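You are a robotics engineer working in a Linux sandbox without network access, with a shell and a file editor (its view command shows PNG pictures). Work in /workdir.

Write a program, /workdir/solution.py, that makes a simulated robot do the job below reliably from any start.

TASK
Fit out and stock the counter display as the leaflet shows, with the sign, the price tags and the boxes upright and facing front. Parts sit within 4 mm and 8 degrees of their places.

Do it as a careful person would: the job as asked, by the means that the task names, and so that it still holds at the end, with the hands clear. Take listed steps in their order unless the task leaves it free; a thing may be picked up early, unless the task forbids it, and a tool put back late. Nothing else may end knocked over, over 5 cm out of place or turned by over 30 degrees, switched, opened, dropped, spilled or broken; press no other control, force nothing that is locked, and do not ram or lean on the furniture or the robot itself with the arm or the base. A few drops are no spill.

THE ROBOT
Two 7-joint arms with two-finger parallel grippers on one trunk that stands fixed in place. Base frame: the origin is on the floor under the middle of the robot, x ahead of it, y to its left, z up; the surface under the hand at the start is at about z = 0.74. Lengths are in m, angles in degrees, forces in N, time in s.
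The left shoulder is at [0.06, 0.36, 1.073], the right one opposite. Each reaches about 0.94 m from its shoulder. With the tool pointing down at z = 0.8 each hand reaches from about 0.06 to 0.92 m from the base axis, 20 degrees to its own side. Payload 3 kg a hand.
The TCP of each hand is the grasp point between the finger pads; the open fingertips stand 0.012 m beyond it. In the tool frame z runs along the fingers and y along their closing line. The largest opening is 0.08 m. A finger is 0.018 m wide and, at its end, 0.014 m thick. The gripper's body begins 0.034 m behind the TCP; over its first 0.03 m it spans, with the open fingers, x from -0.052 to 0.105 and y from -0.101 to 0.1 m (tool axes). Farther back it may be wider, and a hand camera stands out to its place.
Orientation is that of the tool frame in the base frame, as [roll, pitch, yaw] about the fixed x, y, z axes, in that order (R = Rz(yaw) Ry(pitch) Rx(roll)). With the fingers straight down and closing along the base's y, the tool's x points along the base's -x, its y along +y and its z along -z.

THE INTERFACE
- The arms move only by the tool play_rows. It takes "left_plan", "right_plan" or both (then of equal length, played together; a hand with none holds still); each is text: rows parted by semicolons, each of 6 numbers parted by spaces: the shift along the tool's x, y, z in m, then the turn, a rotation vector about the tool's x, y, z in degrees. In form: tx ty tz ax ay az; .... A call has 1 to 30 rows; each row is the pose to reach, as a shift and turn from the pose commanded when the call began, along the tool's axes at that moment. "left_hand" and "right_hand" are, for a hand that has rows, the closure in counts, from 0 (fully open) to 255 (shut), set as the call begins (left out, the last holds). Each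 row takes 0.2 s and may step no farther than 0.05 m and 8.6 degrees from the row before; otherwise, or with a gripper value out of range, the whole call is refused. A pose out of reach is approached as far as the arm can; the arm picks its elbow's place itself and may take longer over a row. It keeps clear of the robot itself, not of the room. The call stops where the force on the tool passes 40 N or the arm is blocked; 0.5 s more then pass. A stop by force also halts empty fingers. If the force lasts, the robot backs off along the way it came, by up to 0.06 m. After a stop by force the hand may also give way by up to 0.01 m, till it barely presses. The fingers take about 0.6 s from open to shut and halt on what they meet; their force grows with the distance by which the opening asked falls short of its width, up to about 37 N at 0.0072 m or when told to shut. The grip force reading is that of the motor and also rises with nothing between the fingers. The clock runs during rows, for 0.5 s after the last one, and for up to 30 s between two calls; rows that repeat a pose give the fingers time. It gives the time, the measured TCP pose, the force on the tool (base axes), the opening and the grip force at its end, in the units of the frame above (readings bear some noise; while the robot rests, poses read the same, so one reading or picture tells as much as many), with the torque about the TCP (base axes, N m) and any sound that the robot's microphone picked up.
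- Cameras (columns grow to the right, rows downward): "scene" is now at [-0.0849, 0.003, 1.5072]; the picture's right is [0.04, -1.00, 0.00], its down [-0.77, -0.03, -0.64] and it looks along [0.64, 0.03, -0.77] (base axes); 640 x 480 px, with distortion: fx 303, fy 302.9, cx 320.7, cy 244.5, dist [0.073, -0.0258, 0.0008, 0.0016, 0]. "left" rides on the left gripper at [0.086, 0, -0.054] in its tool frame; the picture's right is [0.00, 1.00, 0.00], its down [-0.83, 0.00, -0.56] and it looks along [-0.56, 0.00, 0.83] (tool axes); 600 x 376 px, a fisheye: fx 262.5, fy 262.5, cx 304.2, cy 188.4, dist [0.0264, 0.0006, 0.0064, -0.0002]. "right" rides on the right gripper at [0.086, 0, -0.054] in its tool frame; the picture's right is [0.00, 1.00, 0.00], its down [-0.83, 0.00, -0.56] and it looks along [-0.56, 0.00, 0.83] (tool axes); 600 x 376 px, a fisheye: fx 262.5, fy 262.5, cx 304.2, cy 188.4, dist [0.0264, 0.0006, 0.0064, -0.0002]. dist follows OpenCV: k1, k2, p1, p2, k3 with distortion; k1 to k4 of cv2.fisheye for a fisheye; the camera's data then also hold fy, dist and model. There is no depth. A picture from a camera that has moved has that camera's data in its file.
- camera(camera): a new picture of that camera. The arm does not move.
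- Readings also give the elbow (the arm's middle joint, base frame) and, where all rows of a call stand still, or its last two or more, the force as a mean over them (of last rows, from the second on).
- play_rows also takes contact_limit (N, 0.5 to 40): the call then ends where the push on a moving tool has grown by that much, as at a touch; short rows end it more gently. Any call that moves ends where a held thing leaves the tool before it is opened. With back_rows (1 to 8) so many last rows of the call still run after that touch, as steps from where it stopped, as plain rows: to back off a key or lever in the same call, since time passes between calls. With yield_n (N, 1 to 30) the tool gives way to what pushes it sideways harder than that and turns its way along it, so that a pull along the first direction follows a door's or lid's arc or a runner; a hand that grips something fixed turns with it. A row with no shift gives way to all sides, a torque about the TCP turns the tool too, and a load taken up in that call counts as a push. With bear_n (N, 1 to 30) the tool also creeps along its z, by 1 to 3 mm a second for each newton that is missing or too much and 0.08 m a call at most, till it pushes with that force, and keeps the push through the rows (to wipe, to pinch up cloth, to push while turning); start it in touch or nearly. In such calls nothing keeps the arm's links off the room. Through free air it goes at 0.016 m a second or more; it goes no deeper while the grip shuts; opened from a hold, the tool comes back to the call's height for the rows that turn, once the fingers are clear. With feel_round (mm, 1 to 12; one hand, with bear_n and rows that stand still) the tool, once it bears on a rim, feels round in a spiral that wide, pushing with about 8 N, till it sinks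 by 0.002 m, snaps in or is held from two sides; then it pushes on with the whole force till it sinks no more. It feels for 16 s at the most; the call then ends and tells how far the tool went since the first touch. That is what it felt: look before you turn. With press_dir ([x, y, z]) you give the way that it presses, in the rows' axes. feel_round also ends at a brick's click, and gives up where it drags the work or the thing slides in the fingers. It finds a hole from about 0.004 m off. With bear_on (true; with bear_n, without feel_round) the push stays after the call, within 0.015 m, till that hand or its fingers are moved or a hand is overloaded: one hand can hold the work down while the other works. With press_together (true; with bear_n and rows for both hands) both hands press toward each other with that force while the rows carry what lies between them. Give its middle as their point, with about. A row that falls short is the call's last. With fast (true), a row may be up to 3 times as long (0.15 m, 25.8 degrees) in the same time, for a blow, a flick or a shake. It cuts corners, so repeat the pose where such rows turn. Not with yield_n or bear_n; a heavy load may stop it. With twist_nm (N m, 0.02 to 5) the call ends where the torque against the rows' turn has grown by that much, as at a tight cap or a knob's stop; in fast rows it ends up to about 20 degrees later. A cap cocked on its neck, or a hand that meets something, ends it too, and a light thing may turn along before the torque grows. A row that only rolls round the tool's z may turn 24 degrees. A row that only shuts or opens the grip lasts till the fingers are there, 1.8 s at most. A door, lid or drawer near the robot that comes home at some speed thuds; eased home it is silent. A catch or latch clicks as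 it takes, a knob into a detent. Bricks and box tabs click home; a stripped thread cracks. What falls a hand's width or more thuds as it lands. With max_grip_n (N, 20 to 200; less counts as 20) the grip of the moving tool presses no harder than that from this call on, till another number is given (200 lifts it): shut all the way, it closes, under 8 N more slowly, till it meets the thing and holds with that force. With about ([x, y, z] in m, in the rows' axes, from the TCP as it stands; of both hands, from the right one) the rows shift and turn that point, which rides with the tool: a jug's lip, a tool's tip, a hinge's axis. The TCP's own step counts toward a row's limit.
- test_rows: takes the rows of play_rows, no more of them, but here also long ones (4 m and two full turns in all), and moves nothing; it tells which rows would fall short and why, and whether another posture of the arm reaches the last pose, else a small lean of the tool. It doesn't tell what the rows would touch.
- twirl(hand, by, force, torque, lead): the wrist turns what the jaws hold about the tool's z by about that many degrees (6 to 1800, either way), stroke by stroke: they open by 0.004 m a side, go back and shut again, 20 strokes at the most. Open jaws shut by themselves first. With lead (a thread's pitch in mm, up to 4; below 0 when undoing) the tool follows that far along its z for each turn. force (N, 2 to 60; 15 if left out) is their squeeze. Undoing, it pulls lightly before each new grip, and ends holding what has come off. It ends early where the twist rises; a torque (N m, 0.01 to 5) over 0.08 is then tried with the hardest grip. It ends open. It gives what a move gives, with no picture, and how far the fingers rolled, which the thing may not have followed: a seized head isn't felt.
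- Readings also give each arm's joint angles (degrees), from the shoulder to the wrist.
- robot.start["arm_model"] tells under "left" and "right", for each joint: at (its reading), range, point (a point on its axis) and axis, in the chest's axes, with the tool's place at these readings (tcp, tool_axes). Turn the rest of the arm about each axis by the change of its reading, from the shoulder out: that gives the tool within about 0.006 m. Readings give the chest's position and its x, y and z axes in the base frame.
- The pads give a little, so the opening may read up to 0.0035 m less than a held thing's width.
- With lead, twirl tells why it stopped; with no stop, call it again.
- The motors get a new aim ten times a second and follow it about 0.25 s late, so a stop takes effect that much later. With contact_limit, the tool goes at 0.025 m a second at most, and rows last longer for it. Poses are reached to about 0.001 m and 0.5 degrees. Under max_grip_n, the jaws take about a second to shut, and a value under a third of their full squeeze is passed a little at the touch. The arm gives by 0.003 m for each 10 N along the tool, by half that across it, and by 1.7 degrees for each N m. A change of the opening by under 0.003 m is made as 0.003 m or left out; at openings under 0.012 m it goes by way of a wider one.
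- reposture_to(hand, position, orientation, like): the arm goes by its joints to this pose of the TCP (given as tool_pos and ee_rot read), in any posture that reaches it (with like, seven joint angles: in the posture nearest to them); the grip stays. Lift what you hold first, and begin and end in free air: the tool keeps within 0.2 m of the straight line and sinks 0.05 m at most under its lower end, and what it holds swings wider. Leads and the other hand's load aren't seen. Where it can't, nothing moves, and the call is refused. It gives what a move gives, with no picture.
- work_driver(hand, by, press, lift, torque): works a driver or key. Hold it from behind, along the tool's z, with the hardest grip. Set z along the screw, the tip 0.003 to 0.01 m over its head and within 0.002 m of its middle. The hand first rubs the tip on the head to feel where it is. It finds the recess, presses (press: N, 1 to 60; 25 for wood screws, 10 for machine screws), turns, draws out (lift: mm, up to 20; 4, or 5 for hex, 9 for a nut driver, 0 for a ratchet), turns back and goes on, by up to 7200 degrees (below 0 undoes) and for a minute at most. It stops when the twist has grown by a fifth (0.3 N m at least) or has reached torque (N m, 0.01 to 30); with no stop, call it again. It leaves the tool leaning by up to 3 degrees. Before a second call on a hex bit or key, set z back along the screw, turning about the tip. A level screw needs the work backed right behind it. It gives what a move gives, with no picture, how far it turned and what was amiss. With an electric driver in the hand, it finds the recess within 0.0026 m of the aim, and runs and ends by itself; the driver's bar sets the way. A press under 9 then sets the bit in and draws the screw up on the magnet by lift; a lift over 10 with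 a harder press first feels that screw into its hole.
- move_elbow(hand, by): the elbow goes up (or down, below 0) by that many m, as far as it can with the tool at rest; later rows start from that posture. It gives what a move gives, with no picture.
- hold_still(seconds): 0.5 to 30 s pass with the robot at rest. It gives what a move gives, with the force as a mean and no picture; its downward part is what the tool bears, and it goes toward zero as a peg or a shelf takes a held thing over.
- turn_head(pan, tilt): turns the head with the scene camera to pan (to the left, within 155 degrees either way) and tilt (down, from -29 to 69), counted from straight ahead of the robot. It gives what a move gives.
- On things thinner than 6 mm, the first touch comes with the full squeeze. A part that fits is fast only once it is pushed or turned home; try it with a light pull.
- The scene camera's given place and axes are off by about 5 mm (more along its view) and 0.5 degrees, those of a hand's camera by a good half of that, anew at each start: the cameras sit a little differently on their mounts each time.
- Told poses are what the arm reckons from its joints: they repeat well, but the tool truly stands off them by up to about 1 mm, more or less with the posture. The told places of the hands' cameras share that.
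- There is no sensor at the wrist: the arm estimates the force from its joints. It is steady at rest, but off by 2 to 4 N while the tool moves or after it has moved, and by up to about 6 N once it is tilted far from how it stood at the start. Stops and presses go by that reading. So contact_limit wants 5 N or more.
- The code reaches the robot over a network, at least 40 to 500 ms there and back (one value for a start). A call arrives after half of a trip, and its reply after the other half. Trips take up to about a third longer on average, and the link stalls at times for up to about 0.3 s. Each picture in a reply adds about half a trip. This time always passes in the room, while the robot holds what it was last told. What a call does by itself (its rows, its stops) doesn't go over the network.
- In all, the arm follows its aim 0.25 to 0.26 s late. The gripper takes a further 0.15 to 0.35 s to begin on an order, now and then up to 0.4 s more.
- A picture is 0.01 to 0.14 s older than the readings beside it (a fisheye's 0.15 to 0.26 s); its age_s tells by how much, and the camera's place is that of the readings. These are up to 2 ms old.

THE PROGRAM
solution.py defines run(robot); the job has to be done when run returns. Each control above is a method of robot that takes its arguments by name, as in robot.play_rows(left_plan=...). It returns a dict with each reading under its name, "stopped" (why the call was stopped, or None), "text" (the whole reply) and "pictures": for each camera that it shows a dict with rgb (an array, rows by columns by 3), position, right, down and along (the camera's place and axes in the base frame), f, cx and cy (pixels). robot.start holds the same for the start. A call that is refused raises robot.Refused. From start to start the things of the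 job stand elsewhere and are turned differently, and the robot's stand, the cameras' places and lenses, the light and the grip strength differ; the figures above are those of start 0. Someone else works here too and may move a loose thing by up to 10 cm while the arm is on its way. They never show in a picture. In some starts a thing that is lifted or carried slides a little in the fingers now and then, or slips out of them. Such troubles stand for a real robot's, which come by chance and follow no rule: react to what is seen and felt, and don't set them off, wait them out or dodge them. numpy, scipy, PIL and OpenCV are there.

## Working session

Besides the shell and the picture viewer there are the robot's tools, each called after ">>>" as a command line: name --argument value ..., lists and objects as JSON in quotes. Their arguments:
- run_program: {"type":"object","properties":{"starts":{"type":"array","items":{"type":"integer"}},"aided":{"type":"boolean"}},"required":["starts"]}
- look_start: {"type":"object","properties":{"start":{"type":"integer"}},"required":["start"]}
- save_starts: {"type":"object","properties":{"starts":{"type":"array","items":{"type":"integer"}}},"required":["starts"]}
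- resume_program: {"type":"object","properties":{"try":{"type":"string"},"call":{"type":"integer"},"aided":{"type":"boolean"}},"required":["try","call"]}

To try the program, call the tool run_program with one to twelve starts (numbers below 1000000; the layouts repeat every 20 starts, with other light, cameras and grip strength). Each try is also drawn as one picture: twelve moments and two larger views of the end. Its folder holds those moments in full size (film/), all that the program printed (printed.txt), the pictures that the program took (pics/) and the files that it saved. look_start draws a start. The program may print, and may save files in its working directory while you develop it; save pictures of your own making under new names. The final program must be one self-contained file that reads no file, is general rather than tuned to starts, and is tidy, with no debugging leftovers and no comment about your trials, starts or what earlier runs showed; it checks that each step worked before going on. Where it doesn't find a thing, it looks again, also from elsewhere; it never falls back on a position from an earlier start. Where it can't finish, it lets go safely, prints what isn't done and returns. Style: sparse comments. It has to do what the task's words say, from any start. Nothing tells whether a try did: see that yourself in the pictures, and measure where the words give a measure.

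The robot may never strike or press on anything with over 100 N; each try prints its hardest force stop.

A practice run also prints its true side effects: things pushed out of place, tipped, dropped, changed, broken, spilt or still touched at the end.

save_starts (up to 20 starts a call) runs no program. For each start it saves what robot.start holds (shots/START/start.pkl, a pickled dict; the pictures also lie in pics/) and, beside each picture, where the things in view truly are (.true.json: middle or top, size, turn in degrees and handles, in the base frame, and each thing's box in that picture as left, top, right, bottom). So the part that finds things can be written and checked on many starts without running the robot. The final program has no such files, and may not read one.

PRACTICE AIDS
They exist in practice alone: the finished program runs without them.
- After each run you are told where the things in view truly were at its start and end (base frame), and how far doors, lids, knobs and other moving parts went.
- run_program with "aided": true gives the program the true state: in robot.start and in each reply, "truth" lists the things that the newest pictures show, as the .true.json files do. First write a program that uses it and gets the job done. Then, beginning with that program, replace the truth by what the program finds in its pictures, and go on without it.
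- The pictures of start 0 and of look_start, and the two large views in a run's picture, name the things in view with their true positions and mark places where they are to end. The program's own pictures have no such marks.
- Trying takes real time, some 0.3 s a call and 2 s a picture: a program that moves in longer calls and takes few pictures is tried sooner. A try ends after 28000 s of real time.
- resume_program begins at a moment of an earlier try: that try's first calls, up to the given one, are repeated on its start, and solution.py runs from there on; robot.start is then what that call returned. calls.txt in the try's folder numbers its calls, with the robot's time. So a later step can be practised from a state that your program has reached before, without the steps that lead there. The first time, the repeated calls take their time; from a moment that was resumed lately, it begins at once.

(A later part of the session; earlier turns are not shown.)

```bash
cd /workdir; cat src/p2_vision.py
```

```text
# ---------------------------------------------------------------- pictures

def ramp(x, zero, one):
    return np.clip((x - zero) / (one - zero), 0, 1)


def white_point(rgb):
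    """The colour of the bright grey surfaces in a picture."""
    px = rgb[::3, ::3].reshape(-1, 3).astype(float)
    px = px[(px.max(1) > 60) & (px.max(1) < 245)]
    tint = np.ones(3)
    for limit in (0.35, 0.2, 0.12):
        q = px / tint
        grey = px[1 - q.min(1) / q.max(1) < limit]
        if len(grey) < 50:
            return np.full(3, 170.0)
        grey = grey[grey.sum(1) >= np.median(grey.sum(1))]
        tint = np.median(grey / grey.mean(1, keepdims=True), 0)
    return tint * np.percentile(grey.mean(1), 70)


# Hue from and to in degrees, and the saturations at which the colour begins and is sure.
HUES = {'red': (-15, 20, 0.25, 0.42), 'orange': (27, 41.5, 0.72, 0.85), 'yellow': (41, 60, 0.3, 0.45),
        'green': (72, 165, 0.22, 0.38), 'blue': (200, 245, 0.25, 0.42), 'wood': (22, 40, 0.18, 0.32)}


class View:
    """A picture with its camera."""

    def __init__(self, picture, mount=np.eye(4), white=None, hand=None, opening=None):
        self.hand, self.opening = hand, opening
        u, _, v = np.linalg.svd(np.array([picture['right'], picture['down'], picture['along']], float).T)
        self.told = frame(picture['position'], u @ v)
        self.pose, self.tool = self.told @ mount, self.told @ inv(CAMERA)
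        self.focal = np.array([picture['f'], picture.get('fy', picture['f'])])
        self.centre = np.array([picture['cx'], picture['cy']])
        self.dist = np.array(picture['dist'], float)
        self.fisheye = picture['model'] == 'fisheye'
        self.white = white_point(picture['rgb']) if white is None else white
        self.rgb = cv2.GaussianBlur((picture['rgb'] / self.white).astype(np.float32), (0, 0), 0.6)
        self.hsv = cv2.cvtColor(self.rgb, cv2.COLOR_RGB2HSV)
        self.colours = {}
        self.usable = np.zeros(self.rgb.shape[:2], np.uint8)
        self.usable[3:-3, 3:-3] = 1
        if self.fisheye:
            rows, cols = np.indices(self.usable.shape)
            self.usable[np.hypot(cols - self.centre[0], rows - self.centre[1]) > 1.06 * self.focal[0]] = 0
        self.in_frame = self.usable.copy()
        if hand:
            self.cover(placed(self.tool, fingers(opening) + PALM))

    @property
    def eye(self):
        return self.pose[:3, 3]

    def project(self, P):
        q = (P - self.eye) @ self.pose[:3, :3]
        k = self.dist
        if self.fisheye:
            r = np.hypot(q[..., 0], q[..., 1]) + 1e-12
            t = np.arctan2(r, q[..., 2])
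            xy = q[..., :2] * (t * np.polyval([*k[::-1], 1], np.minimum(t * t, 2.5)) / r)[..., None]
        else:
            x, y = np.moveaxis(q[..., :2] / np.maximum(q[..., 2:], 1e-3), -1, 0)
            r2 = np.minimum(x * x + y * y, 2.5)
            grow = np.polyval([k[4], k[1], k[0], 1], r2)
            xy = np.stack([x * grow + 2 * k[2] * x * y + k[3] * (r2 + 2 * x * x),
                           y * grow + 2 * k[3] * x * y + k[2] * (r2 + 2 * y * y)], -1)
        return xy * self.focal + self.centre

    def cover(self, solids, margin=2.5 * MM):
        """Marks the pixels that these solids fill as unusable."""
        corners = np.array(list(product((-1, 0, 1), repeat=3)))
        for s in solids:
            size = s.half + margin
            pieces = int(size.max() / 0.008) + 1
            along = np.eye(3)[size.argmax()] * size / pieces
            for k in range(1 - pieces, pieces, 2):
                uv = self.project(apply(s.pose, corners * (size - along * (pieces - 1)) + k * along))
                cv2.fillConvexPoly(self.usable, cv2.convexHull(uv.clip(-2000, 2000).round().astype(np.int32)), 0)

    def sample(self, image, uv):
        return map_coordinates(image, [uv[..., 1], uv[..., 0]], order=1)

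    def shows(self, P, solids=(), mask=None):
        mask = np.float32(self.usable if mask is None else mask)
        return (self.sample(mask, self.project(P)) > 0.99) & ~hidden(P, self.eye, solids)

    def colour(self, name):
        """How surely each pixel has this colour, from 0 to 1."""
        if name not in self.colours:
            self.colours[name] = self.classify(name)
        return self.colours[name]

    def classify(self, name):
        hue, sat, value = np.moveaxis(self.hsv, -1, 0)
        if name == 'dark':
            return ramp(value / (cv2.morphologyEx(value, cv2.MORPH_CLOSE, np.ones((21, 21))) + 0.02), 0.75, 0.5)
        if name in ('white', 'silver'):
            return np.maximum(ramp(sat, 0.27, 0.15) * ramp(value, 0.25, 0.4), self.colour('blue'))
        first, last, faint, strong = HUES[name]
        hue = (hue + 60) % 360 - 60
        found = ramp(hue, first - 2, first + 2) * ramp(hue, last + 2, last - 2) * ramp(sat, faint, strong)
        if name == 'wood':
            found = found * ramp(sat, 0.88, 0.78)
        return found * ramp(value, 0.08, 0.16)


def hidden(P, eye, solids):
    """Which of the points lie behind one of the solids."""
    out = np.zeros(len(P), bool)
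    for s in solids:
        back = inv(s.pose)
        p, half = apply(back, P), s.half - 0.4 * MM
        d = apply(back, eye) - p + 1e-12
        a, b = (-half - p) / d, (half - p) / d
        enter, leave = np.minimum(a, b).max(1).clip(0, 1), np.maximum(a, b).min(1).clip(0, 1)
        hit = enter < leave
        if s.round:
            t = np.clip(-(p * d)[:, 1:].sum(1) / (d * d)[:, 1:].sum(1), enter, leave)
            hit &= norm((p + t[:, None] * d)[:, 1:], axis=1) < half[1]
        out |= hit
    return out


# ---------------------------------------------------------------- fitting models to edges

def outline(solid, eye, creases=False):
    """Points on a solid's visible edges, with their tangents and outward normals."""
    e, half, axes = apply(inv(solid.pose), eye), solid.half, np.eye(3)
    step = max(norm(np.maximum(abs(e) - half, 0)) / 70, 0.7 * MM)
    parts = []

    def line(middle, axis, normal):
        n = max(int(2 * half[axis] / step), 2)
        along = np.linspace(-1, 1, n) * max(half[axis] - 0.6 * step, 0.2 * half[axis])
        parts.append([middle + np.outer(along, axes[axis]), np.tile(axes[axis], (n, 1)), np.tile(normal, (n, 1))])

    def radial(angle):
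        return np.stack([0 * angle, np.cos(angle), np.sin(angle)], -1)

    if solid.round:
        facing, span = np.arctan2(e[2], e[1]), np.arccos(min(half[1] / norm(e[1:]), 1))
        out = radial(np.arange(-np.pi, np.pi, step / half[1]))
        for s in (-1, 1):
            line(half[1] * radial(facing + s * span), 0, radial(facing + s * span))
            rim = s * (half[0] - BEVEL) * axes[0] + (half[1] - BEVEL) * out
            outward, endward = ((e - rim) * out).sum(1), s * (e - rim)[:, 0]
            normal = unit(abs(endward)[:, None] * out + abs(outward)[:, None] * s * axes[0])
            parts.append([x[outward * endward < 0] for x in (rim + BEVEL * normal, np.cross(axes[0], out), normal)])
    else:
        for a, sb, sc in product(range(3), (-1, 1), (-1, 1)):
            b, c = (a + 1) % 3, (a + 2) % 3
            faces = int(sb * e[b] > half[b]) + int(sc * e[c] > half[c])
            if faces == 1 or (faces == 2 and creases):
                normal = sb * axes[b] + sc * axes[c]
                line(normal * half, a, normal)
    if not parts:
        return np.zeros((3, 0, 3))
    P, tangent, normal = (np.concatenate(x) for x in zip(*parts))
    return apply(solid.pose, P), tangent @ solid.pose[:3, :3].T, normal @ solid.pose[:3, :3].T


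# Model points; the pixels they move outward per metre; the pixels to the edge found; its weight.
Edges = namedtuple('Edges', 'P slope miss weight')


def find_edges(view, solids, blockers, reach, style, creases=False, mask=None):
    """Seeks the solids' outline within reach pixels. The style is 'dark', 'light' or the solids' colour."""
    P, tangent, normal = (np.concatenate(x) for x in zip(*[outline(s, view.eye, creases) for s in solids]))
    uv = view.project(P)
    jac = np.stack([(view.project(P + 1e-5 * a) - uv) / 1e-5 for a in np.eye(3)], -1)
    along = np.einsum('nij,nj->ni', jac, tangent)
    across = unit(along)[:, ::-1] * [1, -1]
    slope = np.einsum('ni,nij->nj', across, jac)
    side = np.where((slope * normal).sum(1, keepdims=True) < 0, -1, 1)
    keep = view.shows(P, blockers, mask) & (norm(along, axis=1) > 0.3 * norm(slope, axis=1))
    P, uv, across, slope = P[keep], uv[keep], (across * side)[keep], (slope * side)[keep]
    if not len(P):
        return Edges(P, slope, np.zeros(0), np.zeros(0))

    s = np.arange(-reach - 1.5, reach + 1.51, 0.25)
    probes = uv[:, None] + s[:, None] * across[:, None]
    r, g, b = (gaussian_filter1d(view.sample(view.rgb[..., c], probes), 2, order=1) * 4 for c in range(3))
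    light, trust = (r + g + b) / 3, np.ones(r.shape)
    if style in ('dark', 'light'):
        strength = light if style == 'dark' else abs(light)
    else:
        strength = np.sqrt((r - g) ** 2 + ((r + g) / 2 - b) ** 2 + (0.6 * light) ** 2)
        trust = ramp(gaussian_filter1d(view.sample(view.colour(style), probes), 5, order=1) * 4, 0.08, 0.02)
    left, mid, right = strength[:, 4:-6], strength[:, 5:-5], strength[:, 6:-4]
    peaks = np.where((mid >= left) & (mid > right), mid * trust[:, 5:-5], 0)
    best = np.arange(len(P)), (peaks * np.exp(-0.5 * (s[5:-5] / reach) ** 2)).argmax(1)
    bend = np.minimum(left[best] - 2 * mid[best] + right[best], -1e-9)
    miss = s[5:-5][best[1]] + 0.25 * np.clip(0.5 * (left[best] - right[best]) / bend, -1, 1)
    return Edges(P, slope, miss, ramp(peaks[best], 0.015, 0.06))


def leverage(edges, T):
    """How the edge points move in the picture with a small shift and turn of frame T."""
    return np.c_[edges.slope @ T[:3, :3], np.cross(edges.P - T[:3, 3], edges.slope) @ T[:3, :3]]


def robust_step(J, miss, weight, sigma, drift, scale):
    """A Gauss-Newton step that heeds the prior, from which the values have drifted so far."""
    step = np.zeros(len(sigma))
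    for width in (3 * scale, 1.5 * scale, scale, scale):
        w = weight / (1 + ((miss - J @ step) / width) ** 2) ** 2 / 1.5 ** 2
        H = J.T @ (J * w[:, None]) + np.diag(sigma ** -2.0)
        step = np.linalg.solve(H, J.T @ (w * miss) - drift / sigma ** 2)
    return step


def spread(x, y, z, roll, pitch, yaw):
    return np.maximum([x * MM, y * MM, z * MM, roll * DEG, pitch * DEG, yaw * DEG], 1e-6)


# The pose; the share of the visible outline that met an edge; how many points did; that share at the ends.
Fit = namedtuple('Fit', 'pose support count ends')


def fit_pose(edges_at, start, sigma, reaches):
    pose, sigma, fringe = start, np.r_[sigma, 0.4], 0.0
    for reach in reaches:
        edges = edges_at(pose, reach)
        J = np.c_[leverage(edges, pose), np.ones(len(edges.P))]
        drift = np.r_[offset(start, pose), 0]
        step = robust_step(J, edges.miss, edges.weight, sigma, drift, reach / 2.5)
        pose, fringe = pose @ nudge(step), step[6]
    met = (abs(edges.miss - J @ step) < 1.0) & (edges.weight > 0.3)
    ends = abs(unit(edges.slope) @ pose[:3, 0]) > 0.4
    return Fit(pose, met.sum() / max(len(met), 1), met.sum(), (met[ends].sum() + 1) / (ends.sum() + 1))


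def join(edge_sets):
    return Edges(*(np.concatenate(x) for x in zip(*edge_sets)))


def fit_thing(views, thing, blockers, sigma, reaches=(5, 4, 3, 2, 2)):
    def edges_at(pose, reach):
        solid = thing.solid._replace(pose=pose)
        return join([find_edges(v, [solid], blockers, reach, thing.kind.colour, thing.kind == BOX) for v in views])
    return fit_pose(edges_at, thing.pose, sigma, reaches)


def refit(views, thing, blockers, sigma, starts=(0, -6, 6)):
    """The best of the fits that start so many mm along the thing."""
    fits = [fit_thing(views, Thing(thing.kind, thing.pose @ shift(x * MM)), blockers, sigma) for x in starts]
    return max(fits, key=lambda fit: fit.support + 0.01 * (fit is fits[0]))


def display_edges(view, pose, blockers, reach):
    blockers = placed(pose, DISPLAY) + blockers
    return join([find_edges(view, placed(pose, HOLDERS + BASE), blockers, reach, 'dark'),
                 find_edges(view, placed(pose, TIERS + WALLS), blockers, reach, 'light')])


def fit_display(view, pose, blockers, focus):
    """The display's pose in this picture, judged mostly by its edges near the point focus."""
    def edges_at(T, reach):
        edges = display_edges(view, T, blockers, reach)
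        return edges._replace(weight=edges.weight * (1 + 5 * ramp(norm(edges.P - focus, axis=1), 0.09, 0.04)))
    return fit_pose(edges_at, pose, spread(1.5, 1.5, 0.4, 0, 0, 0.2), (5, 3, 2, 1.5))


def calibrate(views, pose, blockers):
    """Fits the display's pose and the hand cameras' mounts to the display's and the finger pads' edges."""
    sigma = np.r_[spread(30, 30, 0.2, 0, 0, 5), np.tile(spread(2.5, 2.5, 4, 0.3, 0.3, 0.3), 2),
                  np.full(3 * len(views), 0.5 * MM), 0.4]
    x = np.zeros(len(sigma))
    for reach in (10, 7, 5, 3, 2, 1.5, 1.5):
        rows, found = [], []
        for n, view in enumerate(views):
            m, own = 6 + 6 * HANDS.index(view.hand), 18 + 3 * n
            view.pose = frame(x[own:own + 3]) @ view.told @ nudge(x[m:m + 6])
            seen = display_edges(view, pose @ nudge(x), blockers, reach)
            tips = placed(frame(x[own:own + 3]) @ view.tool, pads(view.opening))
            tips = find_edges(view, tips, [], 1.5 * reach, 'dark', mask=view.in_frame)
            edges, k = join([seen, tips._replace(weight=tips.weight * (reach < 6))]), len(seen.P)
            J = np.zeros((len(edges.P), len(x)))
            J[:, m:m + 6], J[:, -1] = -leverage(edges, view.pose), 1
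            J[:k, :6], J[:k, own:own + 3] = leverage(seen, pose @ nudge(x)), -seen.slope
            rows.append(J)
            found.append(edges)
        J, edges = np.concatenate(rows), join(found)
        step = robust_step(J, edges.miss, edges.weight, sigma, x, reach / 2.5)
        x[:-1] += step[:-1]
    met = (abs(edges.miss - J @ step) < 1.0) & (edges.weight > 0.3)
    mounts = {hand: nudge(x[6 + 6 * i:]) for i, hand in enumerate(HANDS)}
    return Fit(pose @ nudge(x), met.mean(), met.sum(), 1), mounts


# ---------------------------------------------------------------- prints and held things

def detail(image, blur):
    return cv2.GaussianBlur(image, (0, 0), blur) - cv2.GaussianBlur(image, (0, 0), 2.5 * blur)


def faces_backward(view, thing, blockers):
    """Whether the picture shows that the thing's printed front is on its +y side."""
    a, b, c = np.array(thing.kind.half) / MM
    eye = apply(inv(thing.pose), view.eye)
    heights = (0.55, 0.85) if thing.kind == BOX else (-0.2, 0.65)
    P = apply(thing.pose, grid(np.linspace(-0.7, 0.7, 40) * a, [np.sign(eye[1]) * b], np.linspace(*heights, 20) * c))
    if abs(eye[1]) - b * MM < 0.15 * norm(eye) or view.shows(P, blockers).mean() < 0.9:
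        return False
    red, green, blue = (view.sample(view.rgb[..., k], view.project(P)).reshape(40, 20) + 0.03 for k in range(3))
    if thing.kind == BOX:
        printed = ramp(np.median(green / red), 0.85, 1.0)
    else:
        printed = ramp(abs(detail(np.log(red + green + (3 if thing.kind == SIGN else 1) * blue), 0.8)).mean(), 0.013, 0.022)
    return printed == (eye[1] > 0)


def fit_held_plate(view, kind, grip, sigma):
    """Fits a plate that is seen edge-on between the fingers; its sides tell only its sideways place."""
    hand, side = placed(view.tool, fingers(view.opening) + PALM), view.tool[:3, 1]

    def edges_at(T, reach):
        edges = find_edges(view, [Thing(kind, T @ inv(grip)).solid], hand, reach, kind.colour, mask=view.in_frame)
        across = abs(unit(edges.slope) @ side) > 0.7
        slope = np.where(across[:, None], np.outer(edges.slope @ side, side), edges.slope)
        return edges._replace(slope=slope, weight=edges.weight * np.where(across, 0.3, 1))
    return inv(fit_pose(edges_at, view.tool, sigma, (14, 9, 5, 3, 2)).pose @ inv(grip)) @ view.tool


def slide(before, after, kind, grip):
    """How a held box or roll has moved in the tool's frame between two pictures, and how well its print matched."""
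    a, b, c = np.array(kind.half) / MM
    ends = grid((-a, a), *[np.arange(-0.8 * b, 0.8 * b, 1.2)] * 2)
    top = grid(np.arange(3 - a, a - 3, 1.2), np.arange(-0.65 * b, 0.65 * b, 1.2), [c])
    if kind.form == 'roll':
        top[:, 2] = np.sqrt(top[:, 2] ** 2 - top[:, 1] ** 2)
    held = Thing(kind, inv(grip) @ turn('x', np.arctan2(grip[1, 2], -grip[2, 2]) / DEG))
    P = apply(held.pose, np.r_[ends[norm(ends[:, 1:], axis=1) < 0.8 * b * MM], top])
    P = P[before.shows(apply(before.tool, P), placed(before.tool, [held.solid])) & (P[:, 0] > -0.015)]

    def print_at(view, blur, Q):
        red, green, blue = np.moveaxis(view.rgb.clip(0.03, 1.1), -1, 0)
        layers = np.log(red + green + blue), 3 * (red - green) / (red + green + blue)
        uv = view.project(apply(view.tool, Q))
        return np.concatenate([view.sample(np.tanh(4 * detail(layer, blur)), uv) for layer in layers], -1)

    rng, best = np.random.default_rng(0), np.zeros(3)
    for blur, count, size in ((6, 1500, 1), (4, 800, 0.6), (3, 400, 0.25), (1.5, 300, 0.1), (1.5, 200, 0.03)):
        interest = abs(print_at(before, blur, P)).reshape(2, -1).sum(0) + 0.05
        Q = P[rng.choice(len(P), 400, p=interest / interest.sum())]
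        X = np.r_[[best, 0 * best], best + rng.normal(size=(count, 3)) * size * [5, 4, 5]]
        moves = np.array([nudge([x * MM, 0, z * MM, 0, pitch * DEG, 0]) for x, z, pitch in X])
        match = unit(print_at(after, blur, Q @ moves[:, :3, :3].transpose(0, 2, 1) + moves[:, None, :3, 3]))
        match = match @ unit(print_at(before, blur, Q))
        k = (match - 0.01 * norm(X, axis=1)).argmax()
        best = X[k]
    return moves[k], match[k]


# ---------------------------------------------------------------- searching by colour

def sweep(view, probes, centre, extent, cell, yaws):
    """Scores level poses about centre by probes of (image, points that should be lit in it); best first."""
    n = int(extent / cell)
    pad = int(max(norm(points[:, :2], axis=1).max() for _, points in probes) / cell) + 1
    ticks = np.arange(-n - pad, n + pad + 1) * cell
    x, y = np.meshgrid(centre[0] + ticks, centre[1] + ticks, indexing='ij')
    score, pixels = np.ones((len(yaws), 2 * n + 1, 2 * n + 1), np.float32), {}
    for image, points in probes:
        image, layers = np.float32(np.where(view.usable, image, 0.3)), {}
        for z in set(points[:, 2]):
            if z not in pixels:
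                pixels[z] = view.project(np.dstack([x, y, np.full(x.shape, centre[2] + z)])).astype(np.float32)
            layers[z] = cv2.remap(image, pixels[z], None, cv2.INTER_LINEAR, borderValue=0.3)
        for plane, yaw in zip(score, yaws):
            cells = np.round(apply(turn('z', yaw), points)[:, :2] / cell).astype(int) + pad
            total = np.zeros_like(plane)
            for (i, j), z in zip(cells, points[:, 2]):
                total += layers[z][i:i + 2 * n + 1, j:j + 2 * n + 1]
            plane *= total / len(points)
    score = np.array([cv2.GaussianBlur(plane, (0, 0), 0.7) for plane in score])
    best, which, found = score.max(0), score.argmax(0), []
    x, y = x[pad:-pad, pad:-pad], y[pad:-pad, pad:-pad]
    length = norm(probes[0][1][:, :2], axis=1).max()
    while len(found) < 8 and best.max() > 0.15:
        p = np.unravel_index(best.argmax(), best.shape)
        pose = shift(x[p], y[p], centre[2]) @ turn('z', yaws[which[p]])
        found.append((best[p], pose))
        local = abs(np.dstack([x - x[p], y - y[p]]) @ pose[:2, :2])
        best[(local[..., 0] < 1.7 * length) & (local[..., 1] < 0.035)] = 0
    return found


def grid(xs, ys, zs):
    return np.array(list(product(xs, ys, zs)), float) * MM


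def both(values):
    return [s * v for v in values for s in (-1, 1)]


def spot_display(view, near=None):
    """Likely poses of the display, from its dark holders on light tiers."""
    dark = view.colour('dark')
    bars = [apply(s.pose, np.outer(np.linspace(-0.8, 0.8, 7), s.half * (s.half == s.half.max())) + s.half * [0, 0, 0.6])
            for s in HOLDERS]
    floors = [grid(both([25, 70, 120, 170, 205]), [y - 45, y - 25, y + 25, y + 45], [z]) for y, z in (LOWER, UPPER)]
    probes = [(dark, np.concatenate(bars).round(4)), (view.colour('white') * (1 - dark), np.concatenate(floors))]
    if near is None:
        return sweep(view, probes, (0.65, 0, TABLE), 0.45, 4 * MM, np.arange(0, 360, 3))
    return sweep(view, probes, near[:3, 3], 0.05, 2 * MM, heading(near) + np.arange(-6, 6.1, 1))


def colour_probes(view, kind, gap):
    """What a thing of this kind should look like, gap mm inside and outside its outline."""
    a, b, c = np.array(kind.half) / MM
    own, along = view.colour(kind.colour), np.linspace(gap - a, a - gap, 9)
    if kind.form == 'plate':
        face = grid(along, [0], [c - 1.5 * gap, c / 2, 0])
        around = np.r_[grid(both([a + gap]), [0], [0, c / 2, c - gap]), grid(along[1::2], [0], [c + 3 * gap])]
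        if kind in (SIGN, DIVIDER):
            return [(own, face), (1 - own, around)]
        wood = np.maximum(view.colour('wood'), view.colour('orange'))
        rim = np.r_[grid(along, [0], [c]), grid(both([a - 1.5]), [0], [0, c / 2])]
        board = grid(along[::2], both([16]), [-c])
        return [(cv2.dilate(own, np.ones((2, 2))), rim), (1 - wood, face), (wood, around[:6]), (np.maximum(wood, 0.4), np.r_[around[6:], board])]
    if kind.form == 'box':
        around = np.r_[grid(along[::2], both([b + 12]), [c]), grid(both([a + 2 * gap]), [-12, 0, 12], [c])]
        return [(own, grid(along, [gap - b, 0, b - gap], [c])), (1 - 0.7 * own, around)]
    inside = grid(both([15, 45, 75, a - gap] if kind == SILVER else [60, 75, a - gap]), [gap + 2 - b, 0, b - gap - 2], [8])
    around = np.r_[grid(along[::2], both([b + gap + 3]), [0]), grid(both([a + 2 * gap]), [-10, 0, 10], [18])]
    return [(own, inside), (1 - own, around)]


def footing(kind):
    """Height of a thing's middle in the rack or on a tray."""
    return TABLE + kind.half[2] + (10 * MM if kind.form == 'plate' else 3.8 * MM)


def spot(view, kind, centre, extent, cell):
    """Likely poses of things of this kind that stand at the height of centre, best first."""
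    return sweep(view, colour_probes(view, kind, 1.5 * cell / MM), centre, extent, cell, np.arange(0, 180, 3))


def holder(thing):
    """The slotted holder round a standing plate's foot."""
    a, _, c = np.array(thing.kind.half) / MM
    return placed(thing.pose, [block(-a - 5, a + 5, -5.7, 5.7, -c - 1, (30 if thing.kind == SIGN else 15) - c)])


def spot_leaflet(view):
    """The leaflet on its stand: a leaning printed sheet, brighter than what lies behind it."""
    value = view.hsv[..., 2]
    busy = ramp(cv2.blur(abs(value - cv2.blur(value, (3, 3))), (5, 5)), 0.006, 0.016)
    paper = ramp(cv2.dilate(value, np.ones((3, 3))), 0.75, 0.95) * view.colour('white')
    sheet = grid(np.linspace(-190, 190, 9), [0], np.linspace(-120, 120, 7))
    rim, around = (np.r_[grid(np.linspace(-200, 200, 9), [0], [149 + k]), grid(both([210 + k]), [0], [0, 60, 120])]
                   for k in (-10, 22))
    probes = [(image, apply(LEAFLET.pose, P).round(3)) for image, P in ((busy, sheet), (paper, rim), (1 - busy, around))]
    return sweep(view, probes, (0.85, 0, TABLE), 0.8, 6 * MM, np.arange(-135, -44, 3))
```

```bash
cd /workdir; cat src/p3_plan.py src/p4_body.py
```

```text
# ---------------------------------------------------------------- reach and clearance

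RULED_OUT = 40


class Arm:
    """One arm's kinematics, with the elbow kept up."""

    def __init__(self, start, hand):
        model = start['arm_model'][hand]
        chest = frame(start['chest position'], np.array(start['chest axes']).T)
        self.points = apply(chest, model['point'])
        self.axes = unit(np.array(model['axis']) @ chest[:3, :3].T)
        self.home = chest @ frame(model['tcp'], np.array(model['tool_axes']).T)
        self.zero = np.array(model['at']) * DEG
        self.low, self.high = (np.array(model['range']) + [6, -6]).T * DEG
        self.low[3] = 36 * DEG
        self.low[2] = self.high[2] = 0
        self.neighbour = apply(chest, start['arm_model'][other(hand)]['point'][0])

    def forward(self, q):
        T, points, axes = np.tile(np.eye(4), (len(q), 1, 1)), [], []
        for point, axis, angle in zip(self.points, self.axes, (q - self.zero).T):
            points.append(T[:, :3, :3] @ point + T[:, :3, 3])
            axes.append(T[:, :3, :3] @ axis)
            joint = np.tile(np.eye(4), (len(q), 1, 1))
            joint[:, :3, :3] = Rotation.from_rotvec(np.outer(angle, axis)).as_matrix()
            joint[:, :3, 3] = point - joint[:, :3, :3] @ point
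            T = T @ joint
        return T @ self.home, np.stack(points, 1), np.stack(axes, 1)

    def bearings(self, T):
        """The direction from the shoulder to the wrist, and the tool's twist from it."""
        wrist = T[:, :3, 3] - 0.207 * T[:, :3, 2] - self.points[0]
        bearing, M = np.arctan2(wrist[:, 1], wrist[:, 0]), T @ DOWN
        return bearing, np.arctan2(M[:, 1, 0] - M[:, 0, 1], M[:, 0, 0] + M[:, 1, 1]) - bearing

    def solve(self, T):
        """Joint angles that come nearest to each pose, and by how much they miss it."""
        (bearing, twist), (_, twist0) = self.bearings(T), self.bearings(self.home[None])
        q = np.tile(np.array([0, 25, 0, 100, 0, 55, 0]) * DEG, (len(T), 1))
        q[:, 0] = self.axes[0, 2] * bearing
        middle = (self.low[6] + self.high[6]) / 2
        q[:, 6] = (self.zero[6] + self.axes[6, 2] * (twist - twist0) - middle + np.pi) % (2 * np.pi) - np.pi + middle
        q = q.clip(self.low, self.high)
        for _ in range(16):
            at, points, axes = self.forward(q)
            swing = Rotation.from_matrix(T[:, :3, :3] @ at[:, :3, :3].transpose(0, 2, 1)).as_rotvec()
            error = np.c_[T[:, :3, 3] - at[:, :3, 3], swing]
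            J = np.concatenate([np.cross(axes, at[:, None, :3, 3] - points), axes], 2)
            free = np.ones(q.shape)
            for _ in range(2):
                K = J * free[..., None]
                step = np.linalg.solve(K @ K.transpose(0, 2, 1) + 3e-4 * np.eye(7), K @ error[..., None])[..., 0]
                free[((q <= self.low) & (step <= 0)) | ((q >= self.high) & (step >= 0))] = 0
            q = (q + step / np.maximum(abs(step).max(1, keepdims=True) / 0.35, 1)).clip(self.low, self.high)
        return q, norm(error * [1, 1, 1, 0.2, 0.2, 0.2], axis=1)

    def strain(self, T):
        """A cost for postures near the end of the arm's reach, the end of a joint's travel or the other arm."""
        q, miss = self.solve(T)
        room = np.minimum(q - self.low, self.high - q)[:, [1, 4, 5, 6]].min(1) / DEG
        cost = 3 * ramp(q[:, 3] / DEG, 65, 36) ** 2 + 3 * ramp(room, 20, 0) ** 2 + 3 * ramp(abs(q[:, 4]) / DEG, 40, 130)
        apart = np.min([norm((T[:, :3, 3] - back * T[:, :3, 2] - self.neighbour)[:, :2], axis=1) for back in (0, 0.2)], 0)
        cost += 3 * ramp(apart, 0.35, 0.27) + RULED_OUT * (apart < 0.27)
        return cost + ramp(q[:, 3] / DEG, 150, 168) + (miss > 0.7 * MM) * (RULED_OUT + 300 * miss)


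FAN = np.array([[0, np.cos(a), np.sin(a)] for a in np.arange(9, 180, 9) * DEG])


def clearance(poses, solids, obstacles):
    """For each pose, a lower bound of the gap between unrotated solids carried at it and the obstacles."""
    centres, halves = np.array([s.pose[:3, 3] for s in solids]), np.array([s.half for s in solids])
    size = (norm(centres, axis=1) + norm(halves, axis=1)).max()
    gap = np.full(len(poses), 0.1)
    for obstacle in obstacles:
        T = inv(obstacle.pose) @ poses
        R = T[:, :3, :3]
        apart = abs(centres @ R.transpose(0, 2, 1) + T[:, None, :3, 3]) - halves @ abs(R).transpose(0, 2, 1)
        near = (apart - obstacle.half).max(2).min(1) < gap
        near &= norm(np.maximum(abs(T[:, :3, 3]) - obstacle.half, 0), axis=1) < size + gap
        if not near.any():
            continue
        T, R = T[near], R[near]
        own = R.transpose(0, 2, 1)
        fixed = np.r_[np.eye(3), FAN] if obstacle.round else np.eye(3)
        crossed = unit(np.cross(own[:, :, None], np.eye(3)).reshape(-1, 9, 3))
        n = np.concatenate([np.broadcast_to(fixed, (len(T), *fixed.shape)), own, crossed], 1)
        if obstacle.round:
            width = abs(n[..., 0]) * obstacle.half[0] + norm(n[..., 1:], axis=2) * obstacle.half[1]
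        else:
            width = abs(n) @ obstacle.half
        width = width + (norm(n, axis=2) < 0.5)
        m = n @ R
        apart = abs(m @ centres.T + n @ T[:, :3, 3:]) - abs(m) @ halves.T - width[..., None]
        gap[near] = np.minimum(gap[near], apart.max(1).min(1))
    return gap


def raised(T, height):
    return shift(z=height) @ T


# ---------------------------------------------------------------- choosing grasps

# pick and grip: the tool's pose in the thing's frame, taking and setting down; wide and slack: the
# openings for that; release: where the thing is let go, a roll perhaps just over its seat.
Grasp = namedtuple('Grasp', 'cost hand thing pick grip release wide slack')


def grip_poses(along, height, side, lean, roll):
    spin = Rotation.from_euler('x', roll[:, None], degrees=True).as_matrix()
    T = np.tile(np.eye(4), (len(along), 1, 1))
    T[:, :3, :3] = spin @ Rotation.from_euler('y', lean[:, None], degrees=True).as_matrix()
    T[:, :3, 3] = (spin[:, :, 2] * height[:, None] + np.outer(along, [1, 0, 0])) * MM
    return T @ turn('z', side) @ DOWN


def grasp_bounds(kind):
    """Limits in mm and degrees of: along, height, lean, roll, roll at the pick, drop, miss to the side."""
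    a, _, c = np.array(kind.half) / MM
    if kind.form == 'roll':
        return np.array([[13 - a, a - 13], [3, 6], [-45, 45], [-45, 45], [-35, 35], [0, 11], [-9, 9]])
    height = [c - 16, c - 8] if kind.form == 'plate' else [c - 9, c - 3]
    return np.array([[11 - a, a - 11], height, [-60, 60], [0, 0], [0, 0], [0, 0], [0, 0]])


def lift_height(kind):
    """How far a thing must rise to be clear of its holder or cradle."""
    return (42 if kind == SIGN else 27) * MM


def tightness(gap, enough, least):
    """A cost that grows as a gap falls under enough mm, and rules it out under least."""
    gap = gap / MM
    return 4 * np.maximum((enough - gap) / (enough - least), 0) ** 1.5 + RULED_OUT * (gap < least)


def best_opening(tools, openings, obstacles, enough):
    """Of the openings, widest first, the one that leaves the fingers most room, with its cost."""
    costs = np.array([tightness(clearance(tools, fingers(w), obstacles), enough, -1) + 0.3 * k
                      for k, w in enumerate(openings)])
    return costs.min(0), openings[costs.argmin(0)]


def place_costs(arm, kind, goal, side, X, obstacles):
    along, height, lean, roll, _, drop, miss = X.T
    a, width, c = kind.half[0], 2 * kind.half[1], kind.half[2]
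    grips = grip_poses(along, height, side, lean, roll)
    release = np.tile(goal, (len(X), 1, 1))
    release[:, :3, 3] += (np.outer(drop, [0, 0, 1]) + np.outer(miss, goal[:3, 1])) * MM
    tools, bare = release @ grips, grip_poses(along, height, side, lean, 0 * roll)
    end = inv(bare @ CAMERA) @ [a if side else -a, 0, c, 1]
    cost = 2 * (along * MM / a) ** 2 + (lean / 30) ** 2 + abs(lean) / 30 + (roll / 40) ** 2 + abs(roll) / 80
    cost += drop / 8 + abs(miss) / 8 + RULED_OUT * (abs(miss) > drop) + 0.1 * abs(height - grasp_bounds(kind)[1].mean())
    cost += 2.5 * ramp(np.arctan2(-end[:, 1], end[:, 2]) / DEG, 20, 36)
    cost += tightness(clearance(bare, PALM + WRIST, [Thing(kind, np.eye(4)).solid]), 12, 6)
    cost += tightness(clearance(tools, PALM + WRIST, obstacles), 14, 2.5)
    slacks = width + np.array([14, 9] if kind.form == 'plate' else [10, 6, 2.5]) * MM
    tight, slack = best_opening(tools, slacks, obstacles, 3)
    above = raised(tools, lift_height(kind) + 8 * MM)
    cost += tight + tightness(clearance(above, hand_solids(width), obstacles), 3, 0)
    return cost + np.maximum(arm.strain(tools), arm.strain(above)), grips, release, slack


def pick_costs(arm, thing, side, flip, X, obstacles):
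    kind = thing.kind
    picks = turn('z', flip) @ grip_poses(X[:, 0], X[:, 1], side, X[:, 2], X[:, 4])
    tools = thing.pose @ picks
    wides = 2 * kind.half[1] + np.array([26, 16] if kind.form == 'plate' else [26, 16, 10, 6, 3]) * MM
    cost, wide = best_opening(tools, wides, obstacles, 6)
    cost += tightness(clearance(tools, PALM + WRIST, obstacles), 14, 2.5) + abs(X[:, 4]) / 30
    cost += 2 * norm(tools[:, :2, 3] - arm.points[0, :2], axis=1)
    return cost + np.maximum(arm.strain(tools), arm.strain(raised(tools, lift_height(kind) + 8 * MM))), picks, wide


def choose_grasp(arms, things, goal, obstacles):
    """The best way to take one of the things to goal, or None. obstacles(thing) lists all but that thing."""
    kind, rng = things[0].kind, np.random.default_rng(0)
    low, high = grasp_bounds(kind).T
    flips = (0, 180) if kind.form == 'roll' or kind == DIVIDER else (0,)
    around = obstacles(things[0] if len(things) == 1 else None)
    seeds = []
    for (hand, arm), side in product(arms.items(), (0, 180)):
        near = [t for t in things if norm(t.pose[:3, 3] - arm.points[0]) < 1.05]
        if not near:
            continue
        X = rng.uniform(low, high, (1200 if kind.form == 'roll' else 300, len(low)))
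        X[:, 2:] *= rng.choice([0, 1], X[:, 2:].shape, p=[0.35, 0.65])
        X[:, 5] = np.maximum(X[:, 5], abs(X[:, 6]))
        cost = place_costs(arm, kind, goal, side, X, around)[0]
        order = np.argsort(cost)[:40]
        for thing, flip in product(near, flips):
            total = cost[order] + pick_costs(arm, thing, side, flip, X[order], obstacles(thing))[0]
            seeds.append((total.min(), hand, side, thing, flip, X[order[np.argsort(total)[:4]]]))
    best, tried = None, set()
    for first, hand, side, thing, flip, X in sorted(seeds, key=lambda s: s[0]):
        if (hand, side) in tried or (best and first > 1.5 * best.cost + 2 and best.cost < 5):
            continue
        tried.add((hand, side))
        for size in (0.12, 0.08, 0.05, 0.03, 0.015):
            mutants = np.repeat(X, 30, 0)
            mutants = mutants + rng.normal(size=mutants.shape) * (rng.random(mutants.shape) < 0.5) * size * (high - low)
            X = np.r_[X, mutants.clip(low, high)]
            cost, grips, release, slack = place_costs(arms[hand], kind, goal, side, X, around)
            more, picks, wide = pick_costs(arms[hand], thing, side, flip, X, obstacles(thing))
            order = np.argsort(cost + more)
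            X, k = X[order[:4]], order[0]
        if cost[k] + more[k] < (best.cost if best else RULED_OUT):
            best = Grasp(cost[k] + more[k], hand, thing, picks[k], grips[k], release[k], wide[k], slack[k])
    return best



# ---------------------------------------------------------------- moving and looking

class Setback(Exception):
    """A step went wrong; another attempt may still succeed."""


def twist(T):
    """The tool's turn about the vertical, in degrees from DOWN."""
    M = T @ DOWN
    return np.arctan2(M[1, 0] - M[0, 1], M[0, 0] + M[1, 1]) / DEG


def paced(path, stride, swing=7 * DEG):
    """Poses along a path, a stride or a swing apart at most, easing in and out."""
    steps = [offset(A, B) for A, B in zip(path, path[1:])]
    effort = np.cumsum([0] + [max(norm(d[:3]) / stride, norm(d[3:]) / swing) + 1e-9 for d in steps])
    if effort[-1] > 3 and stride > 0.01:
        shares = np.r_[0.3, 0.7, np.ones(int(np.ceil(effort[-1])) - 2), 0.7, 0.3]
    else:
        shares = np.ones(int(np.ceil(effort[-1])))
    marks = np.interp(np.cumsum(shares) / shares.sum() * effort[-1], effort, np.arange(len(path)))
    return [path[k] @ nudge(steps[k] * (m - k)) for m, k in zip(marks, np.minimum(marks.astype(int), len(steps) - 1))]


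class Body:
    """The robot's controls in terms of poses."""

    def __init__(self, robot):
        self.robot, self.reading = robot, robot.start
        self.arms = {hand: Arm(robot.start, hand) for hand in HANDS}
        self.mounts = {hand: np.eye(4) for hand in HANDS}
        self.biases = {hand: np.zeros(3) for hand in HANDS}
        self.whites = {}
        self.lenses = {hand: View(robot.start['pictures'][hand], hand=hand, opening=OPEN) for hand in HANDS}

    def call(self, control, **arguments):
        try:
            self.reading = {**self.reading, **getattr(self.robot, control)(**arguments)}
        except self.robot.Refused as refusal:
            raise Setback(f'{control} was refused ({refusal})')
        return self.reading

    def tool(self, hand):
        """The tool's pose, in agreement with the told place of its camera."""
        R = Rotation.from_euler('xyz', self.reading[hand + '_ee_rot'], degrees=True).as_matrix()
        return frame(self.reading[hand + '_tool_pos'] + self.biases[hand], R)

    def opening(self, hand):
        return self.reading[hand + '_opening']

    def look(self, camera):
        picture = self.call('camera', camera=camera)['pictures'][camera]
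        if camera == 'scene':
            return View(picture)
        view = View(picture, self.mounts[camera], self.whites.get(camera), camera, self.opening(camera))
        self.biases[camera] += 0.4 * (view.tool - self.tool(camera))[:3, 3].clip(-1.5 * MM, 1.5 * MM)
        return view

    def play(self, hand, poses, opening=None, rest=2, **options):
        """Goes through the poses and rests; tells why the move was stopped, or None."""
        poses = list(poses) + [poses[-1]] * rest
        if opening is not None:
            options[hand + '_hand'] = int(round(255 * np.clip(1 - opening / OPEN, 0, 1)))
        for chunk in np.array_split(poses, int(np.ceil(len(poses) / 22))):
            rows = [offset(self.tool(hand), T) / [1, 1, 1, DEG, DEG, DEG] for T in chunk]
            options[hand + '_plan'] = '; '.join(' '.join(f'{x:.5f}' for x in row) for row in rows)
            if self.call('play_rows', **options)['stopped']:
                break
        return self.reading['stopped']

    def follow(self, hand, path, stride):
        if self.play(hand, paced(path, stride)):
            raise Setback(self.reading['stopped'])

    def line(self, hand, *poses, stride=0.01):
        self.follow(hand, [self.tool(hand), *poses], stride)

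    def settle(self, hand, pose):
        for _ in range(3):
            if not differ(self.tool(hand), pose, 0.35, 0.2):
                break
            self.line(hand, pose)

    def feel(self, hand, pose, limit, stride=2.5 * MM):
        """Creeps toward pose until a touch; tells how far short it stopped."""
        self.play(hand, paced([self.tool(hand), pose], stride), rest=1, contact_limit=limit)
        return norm(self.tool(hand)[:3, 3] - pose[:3, 3])

    def grip(self, hand, opening):
        self.play(hand, [self.tool(hand)], opening, rest=5)

    def reaches(self, hand, pose):
        return self.arms[hand].strain(pose[None])[0] < RULED_OUT

    def route(self, hand, goal, obstacles, load):
        """A path to goal by way of the joints, no higher than the obstacles ask."""
        arm, start, best = self.arms[hand], self.tool(hand), None
        for height in (0, 0.9, 0.95, 1.0, 1.05, 1.1, 1.15, 1.2):
            ups = [raised(T, max(height - T[2, 3], 0)) for T in (start, goal)]
            stops = arm.solve(np.array([start, blend(start, ups[0], 0.5), *ups, blend(goal, ups[1], 0.5), goal]))[0]
            q = np.concatenate([np.linspace(a, b, int(abs(b - a).max() / (2 * DEG)) + 2) for a, b in zip(stops, stops[1:])])
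            path = arm.forward(q)[0]
            gap = clearance(path, hand_solids(self.opening(hand)), obstacles)
            if load:
                gap = np.minimum(gap, clearance(path @ load.pose, [load._replace(pose=np.eye(4))], obstacles))
            gone = np.cumsum(np.r_[0, norm(np.diff(path[:, :3, 3], axis=0), axis=1)])
            wanted = np.minimum(np.minimum(gap[0] + 0.15 * gone, gap[-1] + 0.15 * (gone[-1] - gone)), 0.025)
            lack = (wanted - gap).max()
            if best is None or lack < best[0] - 1 * MM:
                best = lack, [start, *path[1:-1], goal], gap.min() - min(gap[0], gap[-1], 0)
            if lack < 2 * MM:
                break
        if best[2] < -1 * MM:
            raise Setback('there is no free way')
        return best[1]

    def travel(self, hand, goal, obstacles, load=None):
        """Moves through free air, holding load (a solid in the tool's frame) if there is one."""
        self.follow(hand, self.route(hand, goal, obstacles, load), 0.042)

    def untwist(self, hand):
        """Brings a drifted elbow back up; call it in free air."""
        if abs(self.reading[hand + '_joint angles'][2]) > 25:
            like = self.arms[hand].solve(self.tool(hand)[None])[0][0] / DEG
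            with suppress(Setback):
                self.call('reposture_to', hand=hand, position=list(self.reading[hand + '_tool_pos']),
                          orientation=list(self.reading[hand + '_ee_rot']), like=like.tolist())

    def vantages(self, hand, centre, points, distance, yaw, asides, obstacles, shun):
        """Tool poses from which the camera sees the points, preferably not from the eye shun, as (cost, pose)."""
        poses, costs = [], []
        for dyaw, tilt, slant, aside, far in product([0, 180] + both([25, 50, 90, 135]), (0, 15, -15, -30),
                                                     (23, 35), asides, (1, 1.3)):
            T = turn('z', yaw + dyaw) @ turn('y', tilt) @ DOWN
            ray = unit(np.array([-np.sin(slant * DEG), aside, np.cos(slant * DEG)]))
            poses.append(shift(*centre) @ T @ shift(*(-far * distance * ray - CAMERA[:3, 3])))
            costs.append(abs(dyaw) / 60 + abs(tilt) / 20 + (slant - 23) / 20 + 3 * (far - 1) + 0.5 * asides.index(aside))
        poses = np.array(poses)
        costs = costs + self.arms[hand].strain(poses) + tightness(clearance(poses, hand_solids(OPEN), obstacles), 50, 20)
        if shun is not None:
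            costs += 6 * ramp(norm((poses @ CAMERA)[:, :3, 3] - shun, axis=1), 0.12, 0.04)
        lens, found = self.lenses[hand], []
        for k in np.argsort(costs)[:40]:
            if costs[k] < min([RULED_OUT] + [cost for cost, _ in found]):
                lens.pose = poses[k] @ CAMERA
                found.append((costs[k] + 10 * (1 - lens.shows(points, obstacles).mean()), poses[k]))
        return found
```

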